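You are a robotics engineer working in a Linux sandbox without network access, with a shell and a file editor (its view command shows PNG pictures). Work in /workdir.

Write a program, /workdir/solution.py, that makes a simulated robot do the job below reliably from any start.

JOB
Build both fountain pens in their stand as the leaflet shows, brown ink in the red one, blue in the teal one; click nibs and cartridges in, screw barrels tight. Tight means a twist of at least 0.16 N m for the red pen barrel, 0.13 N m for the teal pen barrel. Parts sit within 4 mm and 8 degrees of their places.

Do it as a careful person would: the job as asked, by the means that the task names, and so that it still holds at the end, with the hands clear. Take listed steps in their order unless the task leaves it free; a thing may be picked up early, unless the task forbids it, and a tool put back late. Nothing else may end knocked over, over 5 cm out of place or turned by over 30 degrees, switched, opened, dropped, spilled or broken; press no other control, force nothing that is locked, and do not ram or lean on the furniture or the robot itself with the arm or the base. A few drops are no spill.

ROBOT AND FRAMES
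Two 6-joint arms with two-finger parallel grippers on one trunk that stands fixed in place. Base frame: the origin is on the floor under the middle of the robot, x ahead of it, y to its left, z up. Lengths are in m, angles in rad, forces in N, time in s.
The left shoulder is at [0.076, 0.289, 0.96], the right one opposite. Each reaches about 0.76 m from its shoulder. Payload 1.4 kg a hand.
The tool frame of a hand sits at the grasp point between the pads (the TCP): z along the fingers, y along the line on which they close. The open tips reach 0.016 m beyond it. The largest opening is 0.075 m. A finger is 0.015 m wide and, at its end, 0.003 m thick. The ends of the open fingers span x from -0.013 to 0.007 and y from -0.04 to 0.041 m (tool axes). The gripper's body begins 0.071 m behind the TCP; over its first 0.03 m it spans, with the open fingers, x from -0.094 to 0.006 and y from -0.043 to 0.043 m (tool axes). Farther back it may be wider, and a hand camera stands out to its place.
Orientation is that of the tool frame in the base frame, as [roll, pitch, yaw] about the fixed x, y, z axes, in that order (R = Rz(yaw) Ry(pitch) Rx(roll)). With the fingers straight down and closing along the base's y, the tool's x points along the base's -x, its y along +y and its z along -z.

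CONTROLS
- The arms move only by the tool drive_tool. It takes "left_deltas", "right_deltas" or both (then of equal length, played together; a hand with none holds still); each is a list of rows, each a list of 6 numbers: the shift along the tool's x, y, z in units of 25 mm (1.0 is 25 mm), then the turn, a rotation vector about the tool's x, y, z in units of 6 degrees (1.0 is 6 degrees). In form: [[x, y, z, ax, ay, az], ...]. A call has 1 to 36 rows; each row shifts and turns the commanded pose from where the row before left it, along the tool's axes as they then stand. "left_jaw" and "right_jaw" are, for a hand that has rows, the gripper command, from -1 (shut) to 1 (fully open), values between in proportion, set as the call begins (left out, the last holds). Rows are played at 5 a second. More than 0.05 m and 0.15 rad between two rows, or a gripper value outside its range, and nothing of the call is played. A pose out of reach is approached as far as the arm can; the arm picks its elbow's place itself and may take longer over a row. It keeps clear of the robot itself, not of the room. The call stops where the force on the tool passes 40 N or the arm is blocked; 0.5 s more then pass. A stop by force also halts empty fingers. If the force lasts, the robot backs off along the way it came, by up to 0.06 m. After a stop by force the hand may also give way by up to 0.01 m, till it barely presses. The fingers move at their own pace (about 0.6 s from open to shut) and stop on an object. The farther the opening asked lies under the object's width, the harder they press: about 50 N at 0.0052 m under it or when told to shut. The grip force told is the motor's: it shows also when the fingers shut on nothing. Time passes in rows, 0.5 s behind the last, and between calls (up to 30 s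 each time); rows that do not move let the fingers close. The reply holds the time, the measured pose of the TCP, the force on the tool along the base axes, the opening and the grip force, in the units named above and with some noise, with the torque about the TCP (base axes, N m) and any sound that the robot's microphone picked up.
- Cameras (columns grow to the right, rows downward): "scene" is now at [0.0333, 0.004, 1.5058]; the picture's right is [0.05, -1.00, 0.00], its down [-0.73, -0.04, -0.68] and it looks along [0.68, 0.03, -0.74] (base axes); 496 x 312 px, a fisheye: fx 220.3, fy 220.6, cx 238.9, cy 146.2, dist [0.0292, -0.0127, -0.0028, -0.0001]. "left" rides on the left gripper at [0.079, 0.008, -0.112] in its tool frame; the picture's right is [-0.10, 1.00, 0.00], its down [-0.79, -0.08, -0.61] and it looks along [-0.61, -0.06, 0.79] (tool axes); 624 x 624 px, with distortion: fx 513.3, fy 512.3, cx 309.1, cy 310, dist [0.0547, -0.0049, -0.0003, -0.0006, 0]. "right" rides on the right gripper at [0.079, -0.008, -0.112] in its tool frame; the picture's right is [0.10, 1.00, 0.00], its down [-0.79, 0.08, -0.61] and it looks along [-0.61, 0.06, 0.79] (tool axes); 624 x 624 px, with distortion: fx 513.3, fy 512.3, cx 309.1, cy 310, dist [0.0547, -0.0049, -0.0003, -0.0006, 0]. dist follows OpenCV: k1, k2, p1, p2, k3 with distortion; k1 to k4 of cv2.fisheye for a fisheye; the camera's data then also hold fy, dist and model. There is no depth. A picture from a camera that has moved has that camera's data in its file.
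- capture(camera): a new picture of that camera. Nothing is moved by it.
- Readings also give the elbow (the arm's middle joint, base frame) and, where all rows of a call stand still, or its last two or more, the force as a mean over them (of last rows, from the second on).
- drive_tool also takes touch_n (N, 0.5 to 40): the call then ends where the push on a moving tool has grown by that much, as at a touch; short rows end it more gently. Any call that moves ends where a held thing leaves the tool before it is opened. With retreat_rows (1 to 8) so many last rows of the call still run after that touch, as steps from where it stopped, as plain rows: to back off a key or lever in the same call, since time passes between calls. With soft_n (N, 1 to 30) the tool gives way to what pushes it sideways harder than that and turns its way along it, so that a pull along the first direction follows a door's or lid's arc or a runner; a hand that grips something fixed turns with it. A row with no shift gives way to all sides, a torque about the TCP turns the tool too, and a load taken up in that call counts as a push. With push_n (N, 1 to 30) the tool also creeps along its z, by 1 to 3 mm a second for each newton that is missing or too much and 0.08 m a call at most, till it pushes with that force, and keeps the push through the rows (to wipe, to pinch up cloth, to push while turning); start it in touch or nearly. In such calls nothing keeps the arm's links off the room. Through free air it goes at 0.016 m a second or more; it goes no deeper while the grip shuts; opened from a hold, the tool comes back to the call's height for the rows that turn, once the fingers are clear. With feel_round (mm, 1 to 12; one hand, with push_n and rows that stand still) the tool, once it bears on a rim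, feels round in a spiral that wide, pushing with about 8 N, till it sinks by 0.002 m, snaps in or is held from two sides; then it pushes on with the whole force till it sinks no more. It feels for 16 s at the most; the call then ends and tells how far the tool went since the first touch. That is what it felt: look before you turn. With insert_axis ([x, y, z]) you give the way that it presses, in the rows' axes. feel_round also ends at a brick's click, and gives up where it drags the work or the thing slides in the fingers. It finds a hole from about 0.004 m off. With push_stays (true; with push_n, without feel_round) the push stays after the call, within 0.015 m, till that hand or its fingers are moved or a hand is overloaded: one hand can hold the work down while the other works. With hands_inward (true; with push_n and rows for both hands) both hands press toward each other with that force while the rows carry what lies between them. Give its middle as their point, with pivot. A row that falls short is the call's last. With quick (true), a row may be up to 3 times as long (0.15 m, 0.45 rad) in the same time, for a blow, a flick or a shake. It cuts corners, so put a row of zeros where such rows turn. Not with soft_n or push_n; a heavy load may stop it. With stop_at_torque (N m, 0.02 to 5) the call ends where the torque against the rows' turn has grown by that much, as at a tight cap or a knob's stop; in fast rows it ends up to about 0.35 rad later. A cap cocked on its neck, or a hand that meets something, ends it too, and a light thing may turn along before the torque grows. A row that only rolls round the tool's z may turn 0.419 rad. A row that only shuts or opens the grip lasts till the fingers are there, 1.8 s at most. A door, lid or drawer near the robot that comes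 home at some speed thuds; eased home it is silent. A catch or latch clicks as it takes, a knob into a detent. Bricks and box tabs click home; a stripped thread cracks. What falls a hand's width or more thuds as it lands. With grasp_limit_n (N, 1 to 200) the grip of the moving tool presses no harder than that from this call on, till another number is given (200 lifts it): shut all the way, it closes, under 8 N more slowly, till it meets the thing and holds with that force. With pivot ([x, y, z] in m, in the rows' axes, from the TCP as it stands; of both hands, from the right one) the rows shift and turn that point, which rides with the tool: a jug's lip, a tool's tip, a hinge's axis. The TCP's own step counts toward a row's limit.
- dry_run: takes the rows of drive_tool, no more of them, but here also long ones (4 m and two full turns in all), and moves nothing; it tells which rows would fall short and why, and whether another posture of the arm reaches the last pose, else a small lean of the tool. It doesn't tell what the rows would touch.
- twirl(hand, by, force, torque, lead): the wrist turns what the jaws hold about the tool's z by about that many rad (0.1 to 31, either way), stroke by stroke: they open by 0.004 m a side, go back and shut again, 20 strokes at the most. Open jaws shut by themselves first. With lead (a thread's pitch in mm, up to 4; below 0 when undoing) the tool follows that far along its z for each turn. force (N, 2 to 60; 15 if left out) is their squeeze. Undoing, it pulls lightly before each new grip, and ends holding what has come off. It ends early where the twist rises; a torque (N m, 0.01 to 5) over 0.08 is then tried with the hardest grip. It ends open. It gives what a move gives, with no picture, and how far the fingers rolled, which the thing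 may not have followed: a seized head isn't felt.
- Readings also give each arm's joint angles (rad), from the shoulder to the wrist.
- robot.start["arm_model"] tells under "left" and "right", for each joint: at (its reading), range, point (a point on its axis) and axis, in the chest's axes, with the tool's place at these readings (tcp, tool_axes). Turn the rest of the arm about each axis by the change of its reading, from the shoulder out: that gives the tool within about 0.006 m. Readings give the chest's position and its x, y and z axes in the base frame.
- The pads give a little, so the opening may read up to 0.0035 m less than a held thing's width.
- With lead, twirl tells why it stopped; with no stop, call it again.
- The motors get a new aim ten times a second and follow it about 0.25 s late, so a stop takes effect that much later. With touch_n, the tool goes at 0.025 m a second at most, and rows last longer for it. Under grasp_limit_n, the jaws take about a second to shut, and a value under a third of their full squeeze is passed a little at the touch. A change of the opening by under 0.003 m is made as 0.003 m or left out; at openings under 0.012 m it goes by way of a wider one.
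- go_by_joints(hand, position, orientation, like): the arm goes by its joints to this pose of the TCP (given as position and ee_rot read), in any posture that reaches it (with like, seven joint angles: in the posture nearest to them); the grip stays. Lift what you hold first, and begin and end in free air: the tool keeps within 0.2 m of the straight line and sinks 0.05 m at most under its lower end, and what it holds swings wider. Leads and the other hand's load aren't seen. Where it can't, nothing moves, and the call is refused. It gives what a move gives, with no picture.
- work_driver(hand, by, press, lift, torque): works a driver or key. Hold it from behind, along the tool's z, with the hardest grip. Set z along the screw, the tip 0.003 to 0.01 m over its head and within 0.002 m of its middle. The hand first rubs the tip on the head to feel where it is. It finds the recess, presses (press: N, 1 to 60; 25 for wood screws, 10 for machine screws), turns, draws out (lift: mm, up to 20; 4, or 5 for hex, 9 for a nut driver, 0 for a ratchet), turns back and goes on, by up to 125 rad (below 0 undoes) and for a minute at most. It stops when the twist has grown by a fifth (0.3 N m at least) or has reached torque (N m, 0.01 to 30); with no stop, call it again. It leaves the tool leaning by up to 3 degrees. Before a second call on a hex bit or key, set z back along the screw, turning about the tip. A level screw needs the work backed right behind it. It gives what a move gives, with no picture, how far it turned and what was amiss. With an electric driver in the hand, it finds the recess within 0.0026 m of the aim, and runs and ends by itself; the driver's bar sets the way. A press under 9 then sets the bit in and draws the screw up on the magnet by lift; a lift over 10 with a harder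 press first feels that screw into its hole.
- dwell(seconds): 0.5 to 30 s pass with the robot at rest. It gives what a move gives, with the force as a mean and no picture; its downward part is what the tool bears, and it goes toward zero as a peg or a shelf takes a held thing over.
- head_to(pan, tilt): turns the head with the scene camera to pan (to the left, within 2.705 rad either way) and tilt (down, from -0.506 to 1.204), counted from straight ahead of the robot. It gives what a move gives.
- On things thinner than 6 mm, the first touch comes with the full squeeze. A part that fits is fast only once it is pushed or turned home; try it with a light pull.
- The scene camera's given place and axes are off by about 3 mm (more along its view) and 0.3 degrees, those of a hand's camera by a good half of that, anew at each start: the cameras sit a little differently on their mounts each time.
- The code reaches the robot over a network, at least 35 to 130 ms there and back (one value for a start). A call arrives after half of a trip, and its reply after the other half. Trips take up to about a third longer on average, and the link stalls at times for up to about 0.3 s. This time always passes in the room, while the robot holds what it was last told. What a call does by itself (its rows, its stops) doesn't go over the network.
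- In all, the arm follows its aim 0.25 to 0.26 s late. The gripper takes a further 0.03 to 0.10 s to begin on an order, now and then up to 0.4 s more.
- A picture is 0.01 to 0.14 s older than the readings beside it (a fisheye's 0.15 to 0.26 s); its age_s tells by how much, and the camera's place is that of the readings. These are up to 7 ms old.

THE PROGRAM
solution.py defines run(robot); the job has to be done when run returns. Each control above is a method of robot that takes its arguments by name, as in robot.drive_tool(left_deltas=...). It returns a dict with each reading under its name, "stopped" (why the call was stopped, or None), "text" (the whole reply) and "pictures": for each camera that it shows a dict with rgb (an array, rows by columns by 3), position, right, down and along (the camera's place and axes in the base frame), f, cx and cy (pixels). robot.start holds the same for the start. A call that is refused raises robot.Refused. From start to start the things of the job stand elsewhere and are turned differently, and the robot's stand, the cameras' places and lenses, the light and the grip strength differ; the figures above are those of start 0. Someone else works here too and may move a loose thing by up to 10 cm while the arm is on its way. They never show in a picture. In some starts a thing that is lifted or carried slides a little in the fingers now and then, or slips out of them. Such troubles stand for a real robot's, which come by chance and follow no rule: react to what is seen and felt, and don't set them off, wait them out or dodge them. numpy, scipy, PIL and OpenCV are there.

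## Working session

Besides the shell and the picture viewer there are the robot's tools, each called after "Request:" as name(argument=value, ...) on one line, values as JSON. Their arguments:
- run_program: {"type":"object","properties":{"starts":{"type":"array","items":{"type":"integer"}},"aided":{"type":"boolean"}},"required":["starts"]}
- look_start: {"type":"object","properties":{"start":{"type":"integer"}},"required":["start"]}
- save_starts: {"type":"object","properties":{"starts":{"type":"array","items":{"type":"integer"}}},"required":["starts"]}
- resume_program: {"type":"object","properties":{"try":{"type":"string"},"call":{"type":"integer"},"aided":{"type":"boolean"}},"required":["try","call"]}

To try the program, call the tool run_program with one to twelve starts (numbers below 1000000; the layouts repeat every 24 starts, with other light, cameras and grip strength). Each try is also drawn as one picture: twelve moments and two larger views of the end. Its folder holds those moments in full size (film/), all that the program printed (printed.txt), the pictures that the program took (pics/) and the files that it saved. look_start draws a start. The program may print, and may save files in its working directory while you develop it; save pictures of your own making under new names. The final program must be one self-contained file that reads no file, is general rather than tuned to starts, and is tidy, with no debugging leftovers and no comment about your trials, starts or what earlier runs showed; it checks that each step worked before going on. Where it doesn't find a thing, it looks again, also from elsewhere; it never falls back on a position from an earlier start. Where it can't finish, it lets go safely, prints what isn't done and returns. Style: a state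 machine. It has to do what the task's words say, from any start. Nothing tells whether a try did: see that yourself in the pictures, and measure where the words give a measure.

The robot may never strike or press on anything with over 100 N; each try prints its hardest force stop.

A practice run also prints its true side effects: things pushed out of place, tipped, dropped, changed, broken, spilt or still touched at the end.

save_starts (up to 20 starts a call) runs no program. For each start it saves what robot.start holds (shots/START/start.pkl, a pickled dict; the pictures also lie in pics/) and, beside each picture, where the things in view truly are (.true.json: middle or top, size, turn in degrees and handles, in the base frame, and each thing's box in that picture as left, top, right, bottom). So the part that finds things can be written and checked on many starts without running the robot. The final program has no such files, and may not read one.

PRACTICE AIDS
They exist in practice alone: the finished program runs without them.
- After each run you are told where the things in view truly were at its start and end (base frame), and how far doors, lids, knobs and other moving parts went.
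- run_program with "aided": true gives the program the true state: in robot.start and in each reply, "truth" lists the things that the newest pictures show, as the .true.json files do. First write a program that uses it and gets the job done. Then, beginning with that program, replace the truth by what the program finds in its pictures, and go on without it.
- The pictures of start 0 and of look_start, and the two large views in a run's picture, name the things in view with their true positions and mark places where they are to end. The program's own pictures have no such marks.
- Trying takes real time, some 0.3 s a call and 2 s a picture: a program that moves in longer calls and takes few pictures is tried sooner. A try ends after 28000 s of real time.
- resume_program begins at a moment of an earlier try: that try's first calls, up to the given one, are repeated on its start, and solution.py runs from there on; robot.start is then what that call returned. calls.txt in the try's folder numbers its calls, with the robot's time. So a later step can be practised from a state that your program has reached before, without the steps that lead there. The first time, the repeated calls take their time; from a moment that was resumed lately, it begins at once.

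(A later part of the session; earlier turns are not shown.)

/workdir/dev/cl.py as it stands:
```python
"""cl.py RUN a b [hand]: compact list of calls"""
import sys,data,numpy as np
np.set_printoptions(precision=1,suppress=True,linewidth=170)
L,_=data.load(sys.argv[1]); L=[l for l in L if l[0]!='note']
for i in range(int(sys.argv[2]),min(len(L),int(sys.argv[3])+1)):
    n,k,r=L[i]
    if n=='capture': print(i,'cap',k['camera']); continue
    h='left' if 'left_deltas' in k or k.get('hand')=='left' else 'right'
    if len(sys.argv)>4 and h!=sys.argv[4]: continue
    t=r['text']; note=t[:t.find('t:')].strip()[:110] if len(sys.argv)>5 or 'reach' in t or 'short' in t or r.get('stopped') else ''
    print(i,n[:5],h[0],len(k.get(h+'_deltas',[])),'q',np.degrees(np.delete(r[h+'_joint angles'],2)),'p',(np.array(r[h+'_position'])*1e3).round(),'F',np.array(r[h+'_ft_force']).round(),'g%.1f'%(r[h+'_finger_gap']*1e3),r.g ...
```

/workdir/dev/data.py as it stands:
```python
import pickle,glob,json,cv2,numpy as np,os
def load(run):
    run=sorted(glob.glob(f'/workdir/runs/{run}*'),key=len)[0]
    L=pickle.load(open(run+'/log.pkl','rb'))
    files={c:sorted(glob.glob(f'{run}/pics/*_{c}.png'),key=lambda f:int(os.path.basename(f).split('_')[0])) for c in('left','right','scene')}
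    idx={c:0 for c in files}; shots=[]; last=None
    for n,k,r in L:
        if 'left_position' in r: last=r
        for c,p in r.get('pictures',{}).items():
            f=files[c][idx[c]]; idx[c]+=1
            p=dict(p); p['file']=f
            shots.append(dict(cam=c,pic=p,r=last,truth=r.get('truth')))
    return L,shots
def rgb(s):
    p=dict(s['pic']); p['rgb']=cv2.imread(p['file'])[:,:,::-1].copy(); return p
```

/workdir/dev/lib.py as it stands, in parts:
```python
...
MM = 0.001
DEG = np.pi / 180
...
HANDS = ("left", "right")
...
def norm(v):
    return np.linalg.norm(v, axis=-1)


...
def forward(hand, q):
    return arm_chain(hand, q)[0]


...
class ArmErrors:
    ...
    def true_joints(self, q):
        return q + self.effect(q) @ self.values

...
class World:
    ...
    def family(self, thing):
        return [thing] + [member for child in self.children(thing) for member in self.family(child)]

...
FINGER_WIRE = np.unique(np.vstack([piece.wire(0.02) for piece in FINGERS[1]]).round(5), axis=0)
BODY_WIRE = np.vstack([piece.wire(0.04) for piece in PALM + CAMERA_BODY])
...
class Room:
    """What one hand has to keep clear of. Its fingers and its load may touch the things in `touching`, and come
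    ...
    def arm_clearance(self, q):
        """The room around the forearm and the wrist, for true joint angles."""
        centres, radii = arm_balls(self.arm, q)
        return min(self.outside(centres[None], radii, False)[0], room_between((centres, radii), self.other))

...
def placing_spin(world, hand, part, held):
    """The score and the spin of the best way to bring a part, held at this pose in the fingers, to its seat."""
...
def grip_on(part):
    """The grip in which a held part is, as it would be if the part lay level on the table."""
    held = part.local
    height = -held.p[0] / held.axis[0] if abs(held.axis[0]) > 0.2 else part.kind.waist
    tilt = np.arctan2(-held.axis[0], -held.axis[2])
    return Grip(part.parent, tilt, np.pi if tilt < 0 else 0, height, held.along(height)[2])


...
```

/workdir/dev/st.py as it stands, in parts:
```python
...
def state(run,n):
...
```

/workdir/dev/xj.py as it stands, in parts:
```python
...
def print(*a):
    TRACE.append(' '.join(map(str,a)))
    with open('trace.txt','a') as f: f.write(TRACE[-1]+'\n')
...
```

View /workdir/dev/m.png

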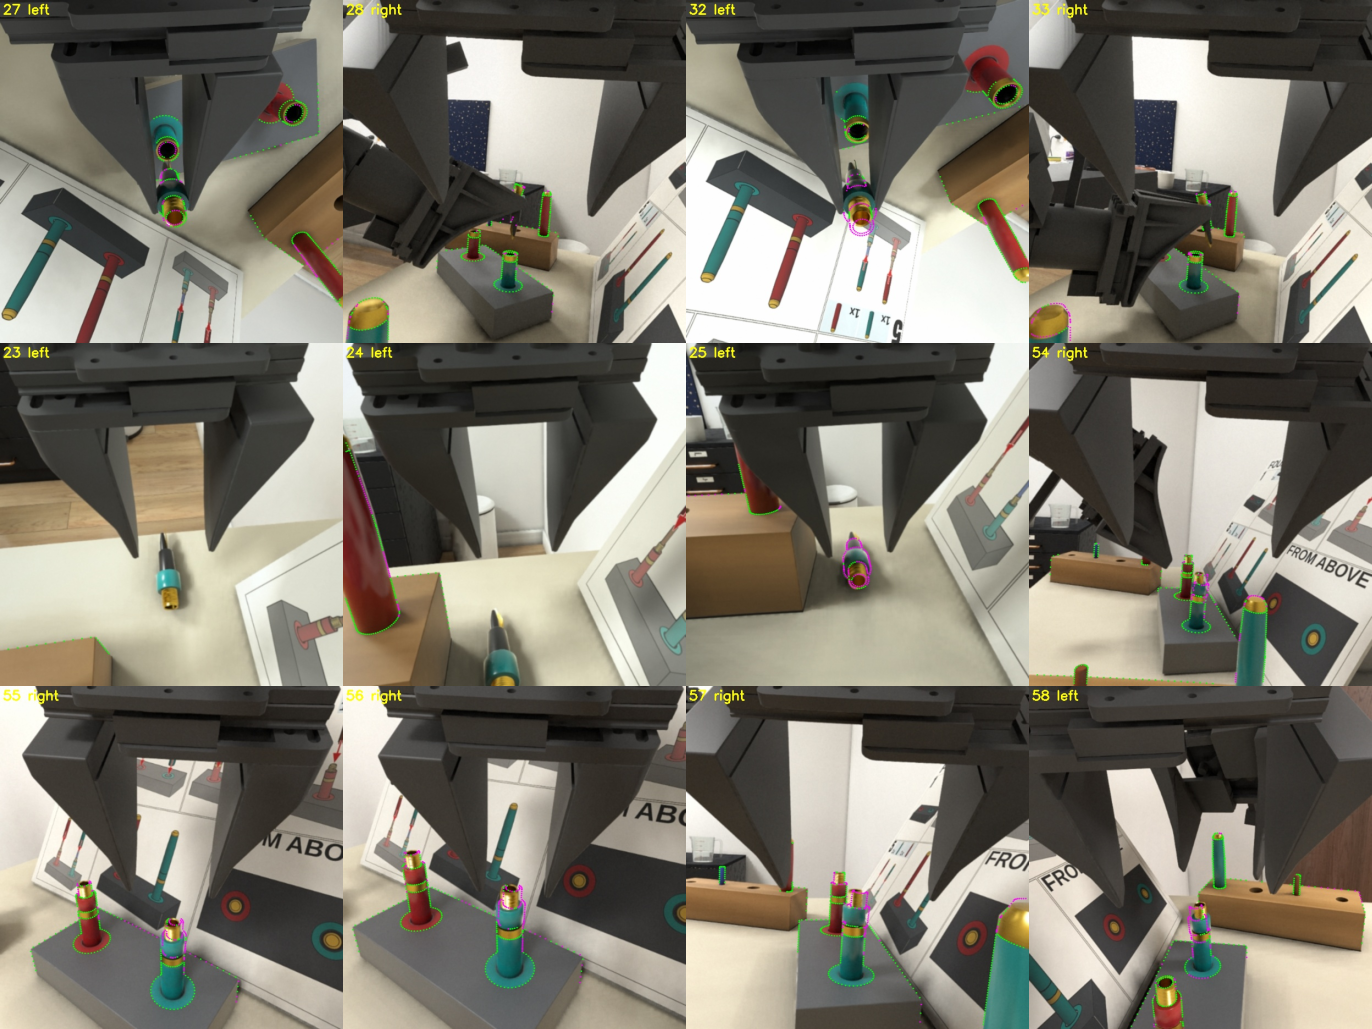

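```bash
cd /workdir/dev; cat src/h_grips.py src/f2_kinds.py; grep -n "JOINT_LOW =\|JOINT_HIGH =" -A1 src/a_geom.py; grep stroke ../runs/029_start17/trace.txt | tail -9;  grep stroke ../runs/029_start0/trace.txt | sed -n '17,21p;46,60p'
```

```text
# ---------------------------------------------------------------------------------------------
# Grips
# ---------------------------------------------------------------------------------------------

FINGERTIP = mirrored([(7, 0, 16), (7, 2.8, 16), (-5, 0, 16), (-5, 2.8, 16)], 1)


def is_lying(pose):
    return abs(pose.axis[2]) < 0.5


def trued(pose):
    """The same round part with its x down if it lies, or ahead if it stands."""
    across = unit(np.cross(pose.axis, -UP if is_lying(pose) else EX))
    return Pose(np.array([np.cross(across, pose.axis), across, pose.axis]).T, pose.p)


class Grip:
    """The fingers on a part: `tilt` is the angle between them and its axis, `spin` their way round it,
    and the axis passes between the pads at this height of the part, `pad` beyond the TCP.
    A lying part may be taken askew; it then swings into line as the fingers shut."""

    def __init__(self, hand, tilt, spin, height, pad=0.0, skew=0.0):
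        self.hand, self.tilt, self.spin, self.height, self.pad, self.skew = hand, tilt, spin, height, pad, skew
        self.on_part = Pose(rot_x(-skew) @ tool_axes(spin, tilt), height * UP) @ Pose(p=-pad * UP)

    def tool(self, part_pose, back=0.0):
        tool = trued(part_pose) @ self.on_part
        return Pose(tool.R, tool.along(-back))

    def spun(self, spin):
        return Grip(self.hand, self.tilt, spin, self.height, self.pad)

    def raised(self, height):
        return Grip(self.hand, self.tilt, self.spin, self.height + height, self.pad)

    def part_in_tool(self):
        return self.tool(Pose()).inv()


def lying_grip(hand, shape, tilt, lean, height, skew=0.0):
    """A grip whose shut fingertips end just over the table, or None if they would hardly pass the axis."""
    spin = lean + (np.pi if tilt < 0 else 0)
    tool = Grip(hand, tilt, spin, height).tool(lying_pose(np.zeros(3), 0, 0))
    radius = shape.radius_at(np.array([height]))[0]
    tips = FINGERTIP + [0, radius, 0]
    lowest = (tool @ np.vstack([tips, tips * [1, -1, 1]]))[:, 2].min()
    pad = max(2 * MM, (lowest + shape.radius - 0.7 * MM) / tool.axis[2])
    return Grip(hand, tilt, spin, height, pad, skew) if pad < 15.5 * MM - 0.3 * radius else None


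def standing_grip(hand, tilt, spin, reach, pad=10 * MM):
    """A grip whose fingertips come down to this height of the part."""
    lowest = (FINGERTIP[:, 0] * np.sin(tilt) + (FINGERTIP[:, 2] - pad) * np.cos(tilt)).max()
    return Grip(hand, tilt, spin, reach + lowest, pad)


def carrying(held, target, spin):
    """The tool pose that brings a round part, held at this pose in the fingers, to the target."""
    R = tool_axes(0, np.arctan2(-held.axis[0], -held.axis[2]))
    R = trued(target).R @ rot_z(spin) @ rot_between(R @ held.axis, UP) @ R
    return Pose(R, target.p - R @ held.p)


def opening_for(part):
    return 2 * part.shape.radius + (13 if part.parent is None else 16) * MM


def sink(arm, tool):
    """How far the aim leads the tool for each newton that it presses down with."""
    return (jacobian(arm.hand, arm.joints_at(tool), tool.p)[2] ** 2 / STIFFNESS).sum()


SPINS = np.arange(0, 360, 10) * DEG
STANDING_TILTS = np.array([20, 30, 10, 40, 0, 50, 60, -20, -35, -50]) * DEG
LYING_TILTS = np.array([55, 60, 65, 70, -55, -60, -65, -70, -75]) * DEG
STEEP_TILTS = np.outer([1, -1], np.arange(50, 131, 10)).ravel() * DEG
LEANS = np.array([0, 8, -8, 16, -16, 24, -24]) * DEG
SKEWS = np.array([0, 15, -15, 30, -30]) * DEG
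SEAT_ROOM = 0.02
PRESS_DIP = 0.045
HANDY_SPOT = np.array([0.36, 0, TABLE])


def placing_spin(world, hand, part, held):
    """The score and the spin of the best way to bring a part, held at this pose in the fingers, to its seat."""
    if (held.inv() @ (12 * MM * UP))[2] < part.kind.reach - 7 * MM:
        return -np.inf, 0.0
    places = [part.place(world, rise) for rise in (part.kind.lowered, part.kind.entry + SEAT_ROOM)]
    options = [[carrying(held, place, spin) for place in places] for spin in SPINS]
    options = [tools + [tools[0] @ Pose(p=-0.035 * UP)] for tools in options]
    room = Room(world, hand, [part, part.cap.base] + world.family(part.cap), without_other_arm=True,
                dip=PRESS_DIP * (part.kind is INK))
    scores = rate_poses(room, options, 2 * part.shape.radius + 10 * MM, [(part.shape, held)])
    if part.kind is INK:
        scores -= [150 * sink(room.arm, tools[0]) - 0.4 if np.isfinite(score) else 0 for score, tools in zip(scores, options)]
    return scores.max(), SPINS[scores.argmax()]


def rate_grips(world, part, grips, poses, lift=0.0):
    """Scores grips of one hand, each on the part at its own pose."""
    lying = is_lying(poses[0])
    in_base = part.parent is part.base
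    touching = [part] if lying else [part, part.parent] + in_base * world.family(part.cap)
    floor = poses[0].along(part.kind.waist)[2] - part.shape.radius if lying else None
    room = Room(world, grips[0].hand, touching, without_other_arm=True, floor=floor, dip=PRESS_DIP * in_base)
    options = [[grip.tool(pose), grip.tool(pose, 0.025), grip.tool(pose, 0.06), grip.tool(pose).shifted(lift * UP)]
               for grip, pose in zip(grips, poses)]
    scores = rate_poses(room, options, opening_for(part), [])
    return scores - [0.8 * abs(np.sin(grip.spin)) + abs(grip.skew) + 20 * abs(grip.height - part.kind.waist) if lying
                     else 0.4 * abs(grip.tilt - 20 * DEG) for grip in grips]


def grips_for(part, hand, pose, tilt, awkward=False):
    if not is_lying(pose):
        return [standing_grip(hand, tilt, spin, part.kind.reach) for spin in SPINS]
    heights = [part.kind.waist] + awkward * [0.55 * part.shape.length, 0.9 * part.shape.length]
    grips = [lying_grip(hand, part.shape, tilt, *way) for way in itertools.product(LEANS, heights, SKEWS if awkward else [0])]
    return [grip for grip in grips if grip]


def best_grips(world, part, tilts, lift=0.0, awkward=False):
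    """For each hand and tilt that will do, the score and the best grip on the part where it is."""
    pose, found = world.pose(part), []
    for hand, tilt in itertools.product(HANDS, tilts):
        grips = grips_for(part, hand, pose, tilt, awkward) if norm(pose.p - arm_base(hand)) < 0.8 else []
        if grips:
            scores = rate_grips(world, part, grips, [pose] * len(grips), lift)
            found.append((scores.max(), grips[scores.argmax()]))
    return [(score, grip) for score, grip in found if np.isfinite(score)]


def ranked(pairs):
    return [item for score, item in sorted(pairs, key=lambda pair: -pair[0]) if np.isfinite(score)]


def fetching_grips(world, part):
    """Grips on a part with which it can also be put in its place, the best first."""
    tilts = LYING_TILTS if is_lying(world.pose(part)) else STANDING_TILTS
    return ranked((score + placing_spin(world, grip.hand, part, grip.part_in_tool())[0], grip)
                  for score, grip in best_grips(world, part, tilts, lift=0.04))


def moving_grips(world, part):
    """Grips on a lying part that will do to lay it down elsewhere, the best first."""
    found = best_grips(world, part, STEEP_TILTS, 0.04)
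    if not any(score > 0.4 for score, grip in found):
        found = best_grips(world, part, STEEP_TILTS, 0.04, awkward=True)
    return ranked((score - 0.5 * abs(np.cos(grip.tilt)), grip) for score, grip in found)


def pressing_grips(world, part):
    """Grips on a part that stands in its base, those that can press hardest first."""
    return ranked((score - 300 * sink(world.arms[grip.hand], grip.tool(world.pose(part))), grip)
                  for score, grip in best_grips(world, part, STANDING_TILTS))


def grip_on(part):
    """The grip in which a held part is, as it would be if the part lay level on the table."""
    held = part.local
    height = -held.p[0] / held.axis[0] if abs(held.axis[0]) > 0.2 else part.kind.waist
    tilt = np.arctan2(-held.axis[0], -held.axis[2])
    return Grip(part.parent, tilt, np.pi if tilt < 0 else 0, height, held.along(height)[2])


def laying_poses(world, part, spots):
    """Where to lay a held part down, so that a grip for putting it in is then to be had."""
    poses = [lying_pose(spot + part.shape.radius * UP, part.kind.waist, direction)
             for spot in spots for direction in np.arange(0, 360, 20) * DEG]
    if not poses:
        return []
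    scores = rate_grips(world, part, [grip_on(part)] * len(poses), poses)
    poses, scores = [pose for pose, score in zip(poses, scores) if np.isfinite(score)], scores[np.isfinite(scores)]
    then = np.full(len(poses), -np.inf)
    for hand, tilt in itertools.product(HANDS, LYING_TILTS if poses else []):
        for after in grips_for(part, hand, poses[0], tilt)[:1]:
            placing = placing_spin(world, hand, part, after.part_in_tool())[0]
            if np.isfinite(placing):
                then = np.maximum(then, placing + rate_grips(world, part, [after] * len(poses), poses))
    return ranked(zip(scores + np.maximum(2 * then, -2) - [norm(pose.p - HANDY_SPOT) for pose in poses], poses))


# Screwing takes both hands, since the pen turns freely in its socket. These are the tilts and the heights
# over the cap's foot of the hand that holds and of the hand that turns.
HOLDS = list(itertools.product(np.array([-65, -55, -45, -36, -28, 64, 68, 71, 73]) * DEG, (59 * MM, 47 * MM)))
TURNS = list(itertools.product(np.array([-40, 0, 15, 24, 36, 50, 58, 65, 72, 80, 92]) * DEG, (122 * MM, 136 * MM)))
HOLD_PAD = 11 * MM
TURN_PAD = 9 * MM
TURN_GAP = 28 * MM
THREAD = 3 * 2 * np.pi


def hand_points(gap, fine):
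    points = [piece.skin(3 * MM) if fine else piece.wire(7 * MM) for piece in FINGERS[1]]
    finger = np.vstack(points) + gap / 2 * EY
    body = [piece.skin(5 * MM) if fine else piece.wire(12 * MM) for piece in PALM + CAMERA_BODY]
    return np.vstack([finger, finger * [1, -1, 1]] + body)


@functools.cache
def room_between_hands():
    """The room between the hands for each hold, each turning grip and each spin of one against the other."""
    trees = [cKDTree(hand_points(gap, True)) for gap in (15 * MM, TURN_GAP)]
    wires = [hand_points(gap, False) for gap in (TURN_GAP, 15 * MM)]
    table = np.zeros((len(HOLDS), len(TURNS), len(SPINS)))
    for (i, hold), (j, turn), k in itertools.product(enumerate(HOLDS), enumerate(TURNS), range(len(SPINS) // 2 + 1)):
        between = (Grip(None, hold[0], 0, hold[1], HOLD_PAD).part_in_tool()
                   @ Grip(None, turn[0], SPINS[k], turn[1], TURN_PAD).tool(Pose()))
        table[i, j, k] = table[i, j, -k] = min(
            (np.minimum(tree.query(pose @ wire, distance_upper_bound=0.02)[0], 0.02) - 0.03 * norm(wire)).min()
            for tree, wire, pose in zip(trees, wires, (between, between.inv())))
    return table


class Screwing:
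    """A grip that holds the cap, one that turns the barrel, the angle of a stroke, and what the strokes have felt."""

    def __init__(self, hold, turn, angle):
        self.hold, self.turn, self.angle = hold, turn.raised(-NIB.seat - BARREL.seat), angle
        self.squeeze, self.free_twists, self.twists = 28, [], []

    def stroke(self, barrel, end=None):
        """The tool poses of a stroke, in which the barrel may be eased from its pose to another."""
        start, end = (Pose(p=pose.along(self.turn.height) - self.turn.height * UP) for pose in (barrel, end or barrel))
        return [self.turn.spun(self.turn.spin - share * self.angle).tool(start.toward(end, min(1, 2 * share)))
                for share in np.linspace(0, 1, int(self.angle / (6 * DEG)) + 1)]

    def forearms_clear(self, world, pen):
        holder, turner = world.arms[self.hold.hand], world.arms[self.turn.hand]
        holding = holder, holder.joints_at(self.hold.tool(pen))
        turning = [(turner, turner.joints_at(tool)) for tool in self.stroke(pen.shifted((NIB.seat + BARREL.seat) * UP))[::2]]
        return all(room_between(arm_balls(*one), arm_balls(*other, True)) > 0.025
                   for turn in turning for one, other in ((holding, turn), (turn, holding)))

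    def felt(self, twist, turned, needed):
        """Notes a stroke's twist. What is read while the thread still runs free is the arms' own friction.
        If the fingers slip too soon on the seated barrel, they squeeze harder next time."""
        if turned < 0.88 * THREAD:
            self.free_twists.append(twist)
            return
        self.twists.append(twist - np.median(self.free_twists[-9:]))
        if (self.twists[-1] > 0.08 or turned > 1.1 * THREAD) and self.twists[-1] < 1.5 * needed:
            self.squeeze += 5

    def is_tight(self, needed):
        """Two of the last strokes well over the twist that is needed or, if the fingers give no more, just over."""
        second_best = sorted(([0] * 4 + self.twists)[-4:])[2]
        return second_best > needed * (1.35 if self.squeeze < 60 else 1.0)


def screwing_plans(world, cap):
    """Ways to screw the barrel onto the pen with this cap, the best first."""
    pen = Pose(p=world.pose(cap).p)
    plans = []
    for hand in HANDS:
        holds = [Grip(hand, tilt, spin, height, HOLD_PAD) for tilt, height in HOLDS for spin in SPINS]
        turns = [Grip(OTHER[hand], tilt, spin, height, TURN_PAD) for tilt, height in TURNS for spin in SPINS]
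        hold_scores, turn_scores = (
            rate_poses(Room(world, grips[0].hand, world.family(cap), without_other_arm=True),
                       [[grip.tool(pen), grip.tool(pen, 0.04)] for grip in grips], TURN_GAP, [], need=MM)
            for grips in (holds, turns))
        for i in np.flatnonzero(hold_scores > 0):
            between = np.roll(room_between_hands()[i // len(SPINS)], i % len(SPINS), 1)
            worst = np.minimum(turn_scores.reshape(between.shape), (between - 2 * MM) / (10 * MM))
            worst = np.minimum(worst, min(hold_scores[i], 0.8))
            for steps in range(1, 11):
                worst = np.minimum(worst, np.roll(worst, 1, 1))
                if steps >= 2 and worst.max() > 0:
                    score = worst.max() + 0.1 * hold_scores[i] - 1.6 / steps
                    plans.append((score, Screwing(holds[i], turns[worst.argmax()], steps * SPINS[1])))
    return list(itertools.islice((plan for plan in ranked(plans) if plan.forearms_clear(world, pen)), 20))
# ---------------------------------------------------------------------------------------------
# The parts
# ---------------------------------------------------------------------------------------------


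class Kind:
    """A kind of part. Heights are in mm: `seat` on its base; over that, `entry` where it first meets the
    base, `lowered` where the fingers let it go, and `loose` where it then rests. On the part itself, the
    fingertips come down to `reach`, or take it at `waist` if it lies. `slot` is its place in a holder."""

    def __init__(self, name, shape, slot=None, **heights):
        self.name, self.shape = name, shape
        self.slot = slot and Pose(p=np.array(slot) * MM)
        self.seat, self.entry, self.lowered, self.loose, self.reach, self.waist = (
            heights[key] * MM for key in ("seat", "entry", "lowered", "loose", "reach", "waist"))


CAP = Kind("cap", cap_shape, (25, 0, 24), seat=8, entry=24, lowered=3, loose=0, reach=33, waist=49)
NIB = Kind("nib section", nib_shape, seat=21, entry=39, lowered=9, loose=1.3, reach=43, waist=46)
INK = Kind("cartridge", cartridge_shape, (-25, 0, 34), seat=51, entry=11, lowered=2, loose=5, reach=18, waist=29)
BARREL = Kind("barrel", barrel_shape, (75, 0, 46), seat=51, entry=38, lowered=4, loose=3, reach=24, waist=34)
COLOUR_NAMES = {RED: "red", TEAL: "teal", BROWN: "brown", BLUE: "blue"}
INK_FOR = {RED: BROWN, TEAL: BLUE}


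class Part(Thing):
    def __init__(self, kind, colour, base):
        super().__init__(f"{COLOUR_NAMES[colour]} {kind.name}", kind.shape(colour), colour)
        self.kind, self.base = kind, base
        self.seat = Pose(p=(SOCKET_X[colour] if kind is CAP else 0, 0, kind.seat))
        self.cap = self if kind is CAP else base.cap
        self.holder = None
        self.clicked = self.tight = self.done = False
        self.troubles = self.turned = 0

    @property
    def held(self):
        return self.parent in HANDS

    def place(self, world, rise=0.0):
        """Its pose in the room once it is in, or this far above that."""
        return world.pose(self.base) @ self.seat.shifted(rise * UP)

    def offset(self, world):
        """Where its foot is against where it belongs."""
        return self.place(world).inv() @ world.pose(self).p

    def has_entered(self, world):
        offset = self.offset(world)
        return offset[2] < self.kind.entry - 2.2 * MM and norm(offset[:2]) < 5 * MM

    def in_mouth(self, world):
        """A cartridge is gripped by the nib section as soon as its neck is in."""
        offset = self.offset(world)
        return self.kind is INK and offset[2] < self.kind.entry + MM and norm(offset[:2]) < 1.5 * MM
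32:JOINT_LOW = np.array([-2.583, -1.536, 0.24, -1.536, 0.035, -2.059])
33:JOINT_HIGH = np.array([3.019, 2.059, 3.054, 1.536, 3.107, 2.059])
34-
stroke 1120 28 0.187  1.5851626806626662 1.8679551496613174
stroke 1160 28 0.205  1.548079798605162 1.9253629097917409
stroke 1200 33 0.213  1.493941721133929 1.958020479241573
stroke 1240 38 0.264  1.501739288918169 1.9441571595505427
stroke 1280 43 0.190  1.4762272910724406 2.103152769109334
stroke 1320 48 0.189  1.480055032587857 2.1728151077764903
stroke 1360 53 0.314  1.6348069202728466 2.1765215074670987
stroke 1400 58 0.344  1.5480626094490635 1.938294975765233
stroke 1440 63 0.322  1.5647697186041976 1.7655158272762486
stroke 1020 28 0.112  1.3354814450668995 0.41127873232664863
stroke 1080 33 0.234  1.4685582645379558 0.3500782047535305
stroke 1140 33 0.478  1.3321749429379137 0.11962378082705485
stroke 1200 38 0.280  1.4310859693199562 0.36541895796908186
stroke 1260 38 0.542  2.0383624767517095 0.5873538270575429
stroke 1000 28 0.087  3.3748993037677755 1.2011837019251042
stroke 1040 28 0.119  3.199343589004644 1.2663522107510887
stroke 1080 33 0.257  3.2292129039923623 1.0446087895819303
stroke 1120 33 0.476  3.1463115382248663 1.2128318482712086
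stroke 1160 28 0.339  0.9118952939208835 0.4749944846526463
stroke 1200 28 0.324  0.6657403014840302 0.4889354489182583
```

```bash
cd /workdir/dev; cat src/i_bench.py
```

```text
# ---------------------------------------------------------------------------------------------
# The things on the table
# ---------------------------------------------------------------------------------------------

LEVEL = np.array([1, 1, 0])


class Bench:
    """The stand, the holders and the parts, and how they are found."""

    def __init__(self, world):
        self.world = world
        self.stand = Thing("stand", STAND)
        self.holders = [Thing("holder", HOLDER), Thing("holder", HOLDER)]
        self.parts = []
        for pen in (RED, TEAL):
            base = self.stand
            for kind in (CAP, NIB, INK, BARREL):
                self.parts.append(Part(kind, INK_FOR[pen] if kind is INK else pen, base))
                base = base if kind is INK else self.parts[-1]
        self.overview = None

    def of_kind(self, kind):
        return [part for part in self.parts if part.kind is kind]

    def survey(self, view):
        """Finds the big things in a picture of the head's camera; False if one is missing."""
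        world, eye = self.world, self.world.eye(view)
        solids, found = [], []
        for shape, pattern, least in ((LEAFLET, LEAFLET_PATTERN, 0.55), (STAND, STAND_PATTERN, 1.0),
                                      (HOLDER, HOLDER_PATTERN, 0.58), (HOLDER, HOLDER_PATTERN, 0.58)):
            score, pose = pattern.spot(view, eye, solids)
            if score < least:
                return False
            solids.append((shape, pose))
            found.append(pose)
        first = self.stand.local is None
        poses = found[1:2] + (self.stock(view, found[2:]) if first else self.match_holders(found[2:]))
        world.scenery = solids[:1]
        for thing, pose in zip([self.stand] + self.holders, poses):
            world.put(thing, None, pose, 1.5 * DEG * UP, 5 * MM * LEVEL)
        if first:
            for holder in self.holders:
                world.put(Thing("peg", PEG), holder, BARREL.slot, 0, 0)
            for part in self.parts:
                if part.holder:
                    self.put_in_slot(part, part.holder)
        self.overview = view
        return True

    def stock(self, view, poses):
        """Tells which way round the holders stand and which parts each one has; gives their poses."""
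        def fits(part, pose):
            nearby = [(pose @ part.kind.slot).shifted(shift) for shift in np.mgrid[-2:3, -4:5, :1].reshape(3, -1).T * 3 * MM]
            return likeness(view, self.world.eye(view), part.shape, nearby, HOLDER.height - part.kind.slot.p[2] + 3 * MM).max()

        def best_order(parts, poses):
            return max((sum(map(fits, order, poses)), i, order) for i, order in enumerate((parts, parts[::-1])))

        ways = itertools.product(*[(pose, pose @ Pose(rot_z(np.pi))) for pose in poses])
        poses = max(ways, key=lambda way: sum(best_order(self.of_kind(kind), way)[0] for kind in (CAP, BARREL)))
        for kind in (CAP, INK, BARREL):
            for part, holder in zip(best_order(self.of_kind(kind), poses)[2], self.holders):
                part.holder = holder
        return list(poses)

    def match_holders(self, poses):
        """The poses in the order of the holders, each the way round that it was before."""
        poses = min((poses, poses[::-1]), key=lambda order: sum(norm(pose.p - holder.local.p)
                                                                for pose, holder in zip(order, self.holders)))
        return [pose if pose.R[:, 0] @ holder.local.R[:, 0] > 0 else pose @ Pose(rot_z(np.pi))
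                for pose, holder in zip(poses, self.holders)]

    def put_in_slot(self, part, holder):
        self.world.put(part, holder, part.kind.slot, 1 * DEG * LEVEL, 0.4 * MM, 10 * MM)

    def put_in_base(self, part, rise, doubt):
        self.world.put(part, part.base, part.seat.shifted(rise * UP), 1.5 * DEG * LEVEL,
                       0.3 * MM * LEVEL + doubt * UP, min(part.kind.entry, 30 * MM) / 2)

    def find_lying(self, view, part):
        """Looks in a picture for a part that lies about."""
        score, pose = spot_lying(self.world, view, part)
        if score < 0.2:
            return False
        if view.fisheye:
            self.world.put(part, None, pose, [DEG, DEG, 8 * DEG], 5 * MM * LEVEL + 0.3 * MM * UP, part.shape.centre[2])
            return True
        return self.world.adopt(view, part, pose, [DEG, DEG, 10 * DEG], 10 * MM * LEVEL + 0.3 * MM * UP)

    def find_standing(self, view, part):
        """Looks in a hand's picture for a part in its base or in its holder."""
        for holder in [None] + (self.holders if part.holder else []):
            if holder:
                self.put_in_slot(part, holder)
            else:
                self.put_in_base(part, part.kind.loose, 4 * MM)
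            if self.world.refit(view, part):
                return True
            self.world.forget(part)
        return False

    def footprint(self):
        """The corners of the big things; what lies between them is surely table."""
        solids = [(thing.shape, self.world.pose(thing)) for thing in [self.stand] + self.holders] + self.world.scenery
        return np.vstack([pose @ shape.corners for shape, pose in solids])

    def search_spots(self):
        spots = table_grid(0.14)
        return spots[Convex(self.footprint()).distance(spots + MM * UP) < 0.13]

    def free_spots(self, room):
        """Points of the table that are this far from all things: between them or, where the head sees table, before them."""
        world, view, corners, spots = self.world, self.overview, self.footprint(), table_grid(0.035)
        solids = [(thing.shape, world.pose(thing)) for thing in world.things if thing.parent not in HANDS] + world.scenery
        free = np.min([shape.distance(pose.inv() @ (spots + 2 * MM * UP)) for shape, pose in solids], 0) > room
        around = view.pixels(view.given.inv() @ (spots[:, None] + circle(np.zeros(3), 0.05, 0.03)[0]))
        pale = bilinear(view.colour_map(PALE, 1), around).min(1) > 0.4
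        between, before = (Convex(np.vstack([corners, corners - ahead * EX])).distance(spots + MM * UP) < 0 for ahead in (0, 0.13))
        spots = spots[free & (between | before & pale)]
        return spots[np.argsort(norm(spots - HANDY_SPOT))[:30]]


def table_grid(step):
    return np.mgrid[0.2:0.8:step, -0.49:0.5:step, :1].reshape(3, -1).T + TABLE * UP
```

```bash
cd /workdir/dev; python3 cl.py 029_start0 1012 1045 | cut -c1-140;  python3 cl.py 029_start17 8 37 | cut -c1-140 | grep -v go_by
```

```text
1012 go_by l 0 q [ 43.6  46.9  96.1 -39.6 133.6  11.7] p [564. -30. 893.] F [ 0.  1. -2.] g27.5  
1013 go_by l 0 q [ 43.5  46.9  96.1 -39.6 133.5  11.7] p [565. -30. 893.] F [ 1. -1. -0.] g27.5  
1014 go_by l 0 q [ 43.8  46.9  96.1 -39.6 133.5  11.7] p [563. -33. 893.] F [-0.  2. -0.] g27.5  
1015 go_by l 0 q [ 43.7  46.9  96.1 -39.6 133.5  11.7] p [564. -32. 893.] F [ 1.  0. -1.] g27.5  
1016 drive l 6 q [ 43.8  46.9  96.1 -39.6 133.8  11.6] p [563. -32. 893.] F [-0.  1. -1.] g13.4  
1017 drive l 22 q [ 30.4  42.8 106.7 -50.2  82.3   0.9] p [569. -26. 891.] F [-8.  2.  3.] g13.4  
1018 drive l 25 q [ 43.7  47.   95.8 -39.4 133.8  12. ] p [564. -32. 893.] F [-6.  6.  2.] g28.2  
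1019 go_by l 0 q [ 43.6  46.9  95.9 -39.4 133.9  11.9] p [565. -30. 894.] F [-0. -0. -1.] g28.2  
1020 cap left
1021 drive l 6 q [ 43.6  46.9  95.8 -39.5 133.8  11.9] p [565. -31. 894.] F [-1.  1.  1.] g13.4  
1022 drive l 22 q [ 30.4  42.9 106.6 -50.3  83.    1.7] p [571. -25. 892.] F [-6.  1.  2.] g13.4  
1023 drive l 25 q [ 30.5  42.8 106.6 -50.4  83.2   1.8] p [570. -25. 892.] F [-0.  1.  0.] g27.5  
1024 drive l 15 q [ 19.5  52.4  85.8 -37.4  34.3  -6.9] p [579. -26. 904.] F [-10.   4.   2.] g27.5  
1025 drive l 15 q [ 18.6  77.3  25.2  29.9  10.1 -41.6] p [583. -43. 910.] F [-11.   3.   1.] g27.5  
1026 drive l 2 q [ 18.6  77.4  25.2  29.9  10.1 -41.7] p [583. -43. 910.] F [-11.   3.   1.] g27.5  
1027 drive r 2 q [ 14.1  69.6  45.8  53.5  53.9 108.6] p [574. -35. 823.] F [ 5.  0. -0.] g14.7  
1028 drive r 2 q [ 14.2  69.7  45.8  53.5  54.  108.6] p [574. -34. 823.] F [-1. -0. -0.] g27.8  
1029 drive r 9 q [ 10.9  65.7  44.5  61.5  53.2 104.6] p [573. -65. 862.] F [ 0. -0. -4.] g27.8  
1030 drive r 36 q [-17.   14.2  87.8  69.7  75.9  10.6] p [ 388. -349.  987.] F [ 7. -1.  2.] g27.8  
1031 drive r 15 q [-28.   -6.2 105.   72.8  85.4 -27.4] p [ 268. -418. 1000.] F [ 6. -2.  3.] g27.8  
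1032 go_by r 0 q [-27.9  -6.1 105.   72.8  85.2 -27.5] p [ 269. -418. 1000.] F [ 1. -0. -0.] g27.8  
1033 drive l 36 q [ 18.5  79.   21.9  31.8   9.7 -42.2] p [584. -42. 910.] F [-8.  1.  1.] g27.5  
1034 drive l 36 q [-15.2  36.7  92.4  40.7  54.4 -43.4] p [479. 339. 835.] F [ 8.  3. -2.] g27.5  
1035 drive l 11 q [-23.9  27.6 109.8  39.9  69.4 -42.5] p [375. 406. 813.] F [ 6.  3. -1.] g27.5  
1036 drive l 15 q [-15.3  64.3  77.8  34.7  59.1 -50.4] p [500. 362. 682.] F [-10.  10.  12.] g27.2  
1037 drive l 14 q [-15.2  86.   38.3  52.5  53.9 -55.6] p [568. 366. 659.] F [ 8.  5. -2.] g27.5  
1038 drive l 36 q [-24.6   9.   93.3  70.3  80.6 -31.5] p [341. 424. 982.] F [6. 2. 4.] g27.5  
1039 drive l 8 q [-26.6  -6.3 104.3  73.9  86.  -26.2] p [ 268.  413. 1003.] F [5. 1. 3.] g27.5  
1040 go_by l 0 q [-26.6  -6.3 104.3  73.8  85.9 -26.2] p [ 269.  413. 1003.] F [1. 0. 0.] g27.5  
1041 head_ r 0 q [-28.   -6.2 105.   72.7  85.2 -27.5] p [ 269. -418. 1000.] F [ 0.  1. -0.] g27.8  
1042 cap scene
1043 drive r 36 q [ 13.6  43.4  64.3  43.3  49.7 -47.9] p [560. -94. 926.] F [-10.  -1.  -2.] g74.9  
1044 drive r 2 q [ 14.7  45.   62.9  42.4  48.4 -48.4] p [562. -79. 922.] F [-10.  -2.  -1.] g74.9  
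1045 go_by r 0 q [ 14.7  45.   62.9  42.5  48.4 -48.4] p [562. -80. 923.] F [-1.  0. -1.] g74.9  
8 cap scene
9 drive l 36 q [ 26.3  37.9  69.9  49.2 108.4  20.3] p [514. 117. 917.] F [-7.  4. -2.] g40.2  
10 drive l 15 q [ 48.3  55.5  55.3  40.  118.1  40.5] p [481. -93. 858.] F [-4.  4.  1.] g40.2  
12 cap left
13 drive l 9 q [ 44.6  67.2  38.6  47.  115.9  38.4] p [516. -82. 829.] F [-10.  10.  -0.] g32.0  
15 cap left
16 drive l 7 q [ 43.2  74.1  28.8  49.6 115.3  37.5] p [532. -80. 811.] F [-8.  6.  2.] g32.0  
18 cap left
31 drive l 2 q [ 43.   73.3  30.3  47.5 115.2  37.5] p [537. -81. 813.] F [ 1. -0. -0.] g32.0  
32 drive l 2 q [ 43.   73.3  30.3  47.5 115.2  37.5] p [537. -81. 813.] F [ 1. -1. -0.] g32.0  
33 drive l 11 q [ 45.2  60.4  47.2  44.8 116.6  39.5] p [503. -77. 849.] F [ 6. -5. -1.] g32.0  
34 drive l 36 q [-5.1 14.5 87.  63.4 95.3 -6.4] p [415. 352. 983.] F [7. 0. 2.] g32.0  
35 drive l 17 q [-28.   -6.2 105.1  72.1  85.4 -27.9] p [270. 420. 999.] F [4. 0. 2.] g32.0  
37 head_ r 0 q [-28.1  -6.3 104.9  72.2  85.6 -27.5] p [ 270. -421. 1000.] F [ 0. -0.  1.] g74.9  
```

```bash
cd /workdir/dev; python3 - <<'E'
import data,glob,collections,re,os
L,_=data.load('029_start0')
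for i in (1018,1022,1023):
    r=L[i][2]; print(i,repr(r['text'][:60]),'...',repr(r['text'][-200:]),r['t'],{k:v for k,v in L[i][1].items() if 'deltas' not in k}, [k for k in r if not k.startswith(('left','right'))])
import pickle
C=collections.Counter()
for f in sorted(glob.glob('/workdir/runs/02[1-9]*/log.pkl')):
    for n,k,r in pickle.load(open(f,'rb')):
        if n in('drive_tool','go_by_joints'):
            for l in r['text'].split('\n'):
                if not re.match(r'(t|left_[\w ]+|right_[\w ]+|chest \w+|head pan, tilt|truth):',l): C[n[:5]+' '+re.sub(r'[\d.]+','N',l)[:150]]+=1
for k,v in C.most_common(25): print(v,k)
E
```

```text
1018 't: 1929.2\nleft_position: [0.5645, -0.0316, 0.8926]\nleft_ee_r' ... "\nleft joints allow a turn about the tool's z of: [2.269, -1.745]\nchest position: [-0.0002, 0.0001, 0.9601]\nchest axes: [[1.0, 0.0, 0.0], [0.0, 1.0, 0.0], [0.0, 0.0, 1.0]]\nhead pan, tilt: [-0.002, 1.0]" 1929.2 {'left_jaw': -0.2533333333333333, 'grasp_limit_n': 200} ['stopped', 'text', 't', 'chest position', 'chest axes', 'head pan, tilt', 'truth', 'pictures']
1022 't: 1937.9\nleft_position: [0.5706, -0.0249, 0.8915]\nleft_ee_r' ... "2]\nleft joints allow a turn about the tool's z of: [1.92, -1.92]\nchest position: [-0.0002, 0.0001, 0.9601]\nchest axes: [[1.0, 0.0, 0.0], [0.0, 1.0, 0.0], [0.0, 0.0, 1.0]]\nhead pan, tilt: [-0.002, 1.0]" 1937.9 {} ['stopped', 'text', 't', 'chest position', 'chest axes', 'head pan, tilt', 'truth', 'pictures']
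1023 't: 1939.3\nleft_position: [0.5705, -0.0253, 0.8923]\nleft_ee_r' ... "]\nleft joints allow a turn about the tool's z of: [2.094, -1.92]\nchest position: [-0.0002, 0.0001, 0.9601]\nchest axes: [[1.0, 0.0, 0.0], [0.0, 1.0, 0.0], [0.0, 0.0, 1.0]]\nhead pan, tilt: [-0.002, 1.0]" 1939.3 {'left_jaw': -0.2533333333333333, 'grasp_limit_n': 200} ['stopped', 'text', 't', 'chest position', 'chest axes', 'head pan, tilt', 'truth', 'pictures']
2687 drive right joints allow a turn about the tool's z of: [N, -N]
2663 drive left joints allow a turn about the tool's z of: [N, -N]
37 drive stops so far: N, the hardest at N N
34 drive right joints allow a turn about the tool's z of: [N, N]
33 drive heard: snap
32 drive left joints allow a turn about the tool's z of: [N, N]
24 go_by stops so far: N, the hardest at N N
10 drive right hand out of reach, approached as far as the arm can: row N (row N: the arm would meet the robot's body; short by N m and N rad)
5 drive right hand out of reach, approached as far as the arm can: row N (row N: joint N at its end (N is at the shoulder); short by N m and N rad)
3 drive left hand out of reach, approached as far as the arm can: row N (row N: the arm is stretched; short by N m and N rad)
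3 drive the right forearm leant on something, up to N N
3 drive right hand out of reach, approached as far as the arm can: row N (row N: joint N, N at its end (N is at the shoulder); short by N m and N rad)
2 drive the left forearm leant on something, up to N N
1 drive heard: thud, thud, thud
1 drive left hand out of reach, approached as far as the arm can: row N (row N: the arm can't take that pose from this posture; short by N m and N rad)
1 drive stopped in row N (left hand): the force on the tool passed its limit at N N (the readings are from after the stop); the commanded pose is now the meas
```

```bash
cd /workdir/dev; python3 - <<'E'
import data,glob,collections,re,os,pickle,numpy as np
np.set_printoptions(precision=2,suppress=True,linewidth=170)
L,_=data.load('029_start0')
r=L[1023][2]; print([l[:110] for l in r['text'].split('\n') if not l.startswith(('right','chest'))]); print(np.array(L[1023][1]['left_deltas'])[:7]); print(np.array(L[1018][1]['left_deltas'])[:7])
# calls that were shorter than their rows
for f in sorted(glob.glob('/workdir/runs/02[1-9]*/log.pkl')):
    L=pickle.load(open(f,'rb')); t=0
    for i,(n,k,r) in enumerate(L):
        if n=='drive_tool':
            rows=len(k.get('left_deltas') or k.get('right_deltas'))
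            if r['t']-t<rows*0.2: print(f[14:25],i,rows,round(r['t']-t,1),r['stopped'],[x for x in k if 'jaw' in x])
        if 't' in r: t=r['t']
        if 'leant' in r.get('text',''): print(f[14:25],i,[l for l in r['text'].split('\n') if 'leant' in l])
E
```

```text
['t: 1939.3', 'left_position: [0.5705, -0.0253, 0.8923]', 'left_ee_rot: [-2.833, 1.407, 2.801]', 'left_ft_force: [-0.3, 0.6, 0.4]', 'left_torque: [0.0, 0.04, 0.0]', 'left_finger_gap: 0.0275', 'left_grasp_force: 0.0', 'left_joint angles: [0.532, 0.747, 0.0, 1.861, -0.88, 1.452, 0.031]', 'left_elbow: [0.2318, 0.1991, 1.1541]', "left hand out of reach, approached as far as the arm can: row 1 (row 1: the arm can't take that pose from this", "left joints allow a turn about the tool's z of: [2.094, -1.92]", 'head pan, tilt: [-0.002, 1.0]']
[[ 0.    0.    0.    0.    0.    0.  ]
 [ 0.    0.    0.    0.    0.    0.  ]
 [ 0.    0.    0.    0.    0.    0.  ]
 [-0.74  0.08 -0.04 -0.12 -0.31 -0.03]
 [-0.74  0.08 -0.04 -0.12 -0.31 -0.03]
 [-0.2   0.   -0.06  0.21 -0.01  0.17]
 [ 0.06 -0.08 -0.03 -0.32 -0.03 -0.11]]
[[ 0.    0.    0.    0.    0.    0.  ]
 [ 0.    0.    0.    0.    0.    0.  ]
 [ 0.    0.    0.    0.    0.    0.  ]
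 [-0.73  0.07 -0.05 -0.07 -0.3   0.02]
 [-0.73  0.06 -0.05 -0.07 -0.3   0.02]
 [-0.22  0.05 -0.03  0.1  -0.02  0.05]
 [ 0.06 -0.08 -0.03 -0.33 -0.03 -0.11]]
029_start0/ 1023 25 1.4 None ['left_jaw']
029_start0/ 1033 36 0.8 None []
029_start0/ 1037 14 2.2 stopped in row 9 (left hand): the force on the tool passed its limit at 40 N (the readings are from after the stop); the commanded pose is now the measured one []
029_start3/ 160 ['the left forearm leant on something, up to 12 N']
029_start3/ 162 ['the left forearm leant on something, up to 10 N']
029_start3/ 444 20 2.2 None ['right_jaw']
029_start3/ 445 8 1.1 None []
029_start3/ 448 36 0.9 None []
029_start3/ 450 36 2.1 None []
029_start3/ 451 7 0.8 None []
029_start3/ 454 36 0.9 None []
029_start3/ 456 36 3.1 None []
029_start3/ 458 36 2.5 None []
029_start3/ 458 ['the right forearm leant on something, up to 8 N']
029_start3/ 459 36 0.8 None []
029_start3/ 459 ['the right forearm leant on something, up to 6 N']
029_start3/ 460 ['the right forearm leant on something, up to 6 N']
029_start3/ 461 36 1.0 None []
029_start3/ 462 13 0.8 None []
029_start3/ 463 36 0.9 None []
029_start3/ 465 36 3.6 None []
029_start3/ 466 18 0.9 None []
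029_start3/ 467 36 1.3 None []
029_start3/ 471 36 3.3 None []
029_start3/ 474 36 2.7 None []
```

```bash
cd /workdir/dev; python3 - <<'E'
import glob,pickle,numpy as np
for f in sorted(glob.glob('/workdir/runs/02[1-9]*/log.pkl')):
    if '029_start3' in f: continue
    L=pickle.load(open(f,'rb'))
    for i,(n,k,r) in enumerate(L):
        for l in r.get('text','').split('\n'):
            if 'out of reach' in l: h=l.split()[0]; print(f[14:25],i,len(k[h+'_deltas']),l[55:],np.degrees(np.delete(r[h+'_joint angles'],2)).round())
L=pickle.load(open('/workdir/runs/029_start3/log.pkl','rb'))
from lib import *
for i in (444,445,448):
    r=L[i][2]; print([l[55:] for l in r['text'].split('\n') if 'out of' in l]); q=np.delete(r['right_joint angles'],2); T=forward('right',q)
    P=T@np.vstack([BODY_WIRE,FINGER_WIRE+[0,.0375,0],(FINGER_WIRE+[0,.0375,0])*[1,-1,1]]); j=norm(P[:,:2]).argmin(); print(P[j].round(3), P[:,0].min().round(3))
E
```

```text
029_start0/ 1023 25 n: row 1 (row 1: the arm can't take that pose from this posture; short by 0.0 m and 0.052 rad) [ 30.  43. 107. -50.  83.   2.]
029_start0/ 1025 15 n: row 13 (row 13: the arm is stretched; short by 0.003 m and 0.052 rad) [ 19.  77.  25.  30.  10. -42.]
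029_start0/ 1033 36 n: row 1 (row 1: the arm is stretched; short by 0.003 m and 0.017 rad) [ 19.  79.  22.  32.  10. -42.]
029_start0/ 1037 14 n: row 9 (row 9: the arm is stretched; short by 0.015 m and 0.035 rad) [-15.  86.  38.  52.  54. -56.]
["an: row 8 (row 8: the arm would meet the robot's body; short by 0.004 m and 0.017 rad)"]
[ 1.000e-03 -1.000e-02  1.173e+00] -0.051
['an: row 2 (row 2: joint 4 at its end (1 is at the shoulder); short by 0.008 m and 0.0 rad)']
[ 0.002 -0.014  1.198] -0.05
['an: row 1 (row 1: joint 4 at its end (1 is at the shoulder); short by 0.008 m and 0.0 rad)']
[ 0.002 -0.015  1.198] -0.05
```

```bash
cd /workdir/dev; cat > t7.py <<'E'
from st import *
import sys
run=sys.argv[1]
for n in map(int,sys.argv[2].split(',')):
    w,b,v=state(run,n); p=b.part; h=p.parent
    if h not in HANDS: print(n,'not held'); continue
    g=grip_on(p); s,spin=placing_spin(w,h,p,p.local)
    room=Room(w,h,[p,p.cap.base]+w.family(p.cap),without_other_arm=True); q=w.arms[h].true_joints(w.arms[h].q)
    print(n,v.camera,'tilt %.0f h %.0f pad %.0f'%(g.tilt/DEG,g.height/MM,g.pad/MM),'score %.2f spin %.0f'%(s,spin/DEG),'arm room %.0f'%(room.arm_clearance(q)/MM),'q',q/DEG)
E
python3 t7.py 029_start3 26,27,28,29,30,31,32,33,34,35
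```

```text
26 left tilt -64 h 42 pad 10 score 0.73 spin 220 arm room 134 q [ 44.97  48.63  78.39  30.32  78.61 -22.62]
27 left tilt -64 h 42 pad 9 score 0.74 spin 220 arm room 63 q [ 60.46  55.09  80.65  65.15 150.86 -67.22]
28 right tilt -65 h 45 pad 11 score 0.82 spin 220 arm room 63 q [ 60.65  54.99  80.57  64.31 150.69 -67.95]
29 left tilt -81 h 45 pad 7 score -inf spin 0 arm room 14 q [ 61.13  62.03  80.71  64.9  165.66 -58.11]
30 right tilt -81 h 45 pad 7 score -inf spin 0 arm room 14 q [ 61.1   61.99  81.23  64.67 165.49 -58.11]
31 right tilt -82 h 44 pad 7 score -inf spin 0 arm room -6 q [ 61.37  76.96  62.19  87.95 165.02 -39.21]
32 left tilt -65 h 40 pad 13 score 0.46 spin 220 arm room -2 q [ 61.28  72.99  65.37  88.9  165.35 -40.63]
33 right tilt -66 h 40 pad 13 score 0.30 spin 220 arm room -1 q [ 61.24  72.89  65.87  88.61 165.55 -40.63]
34 left tilt -66 h 43 pad 11 score 0.36 spin 220 arm room 42 q [ 62.09  57.88  80.47  64.19 155.48 -62.39]
35 right tilt -66 h 43 pad 11 score 0.34 spin 220 arm room 41 q [ 61.99  57.85  80.8   63.97 155.44 -62.5 ]
```

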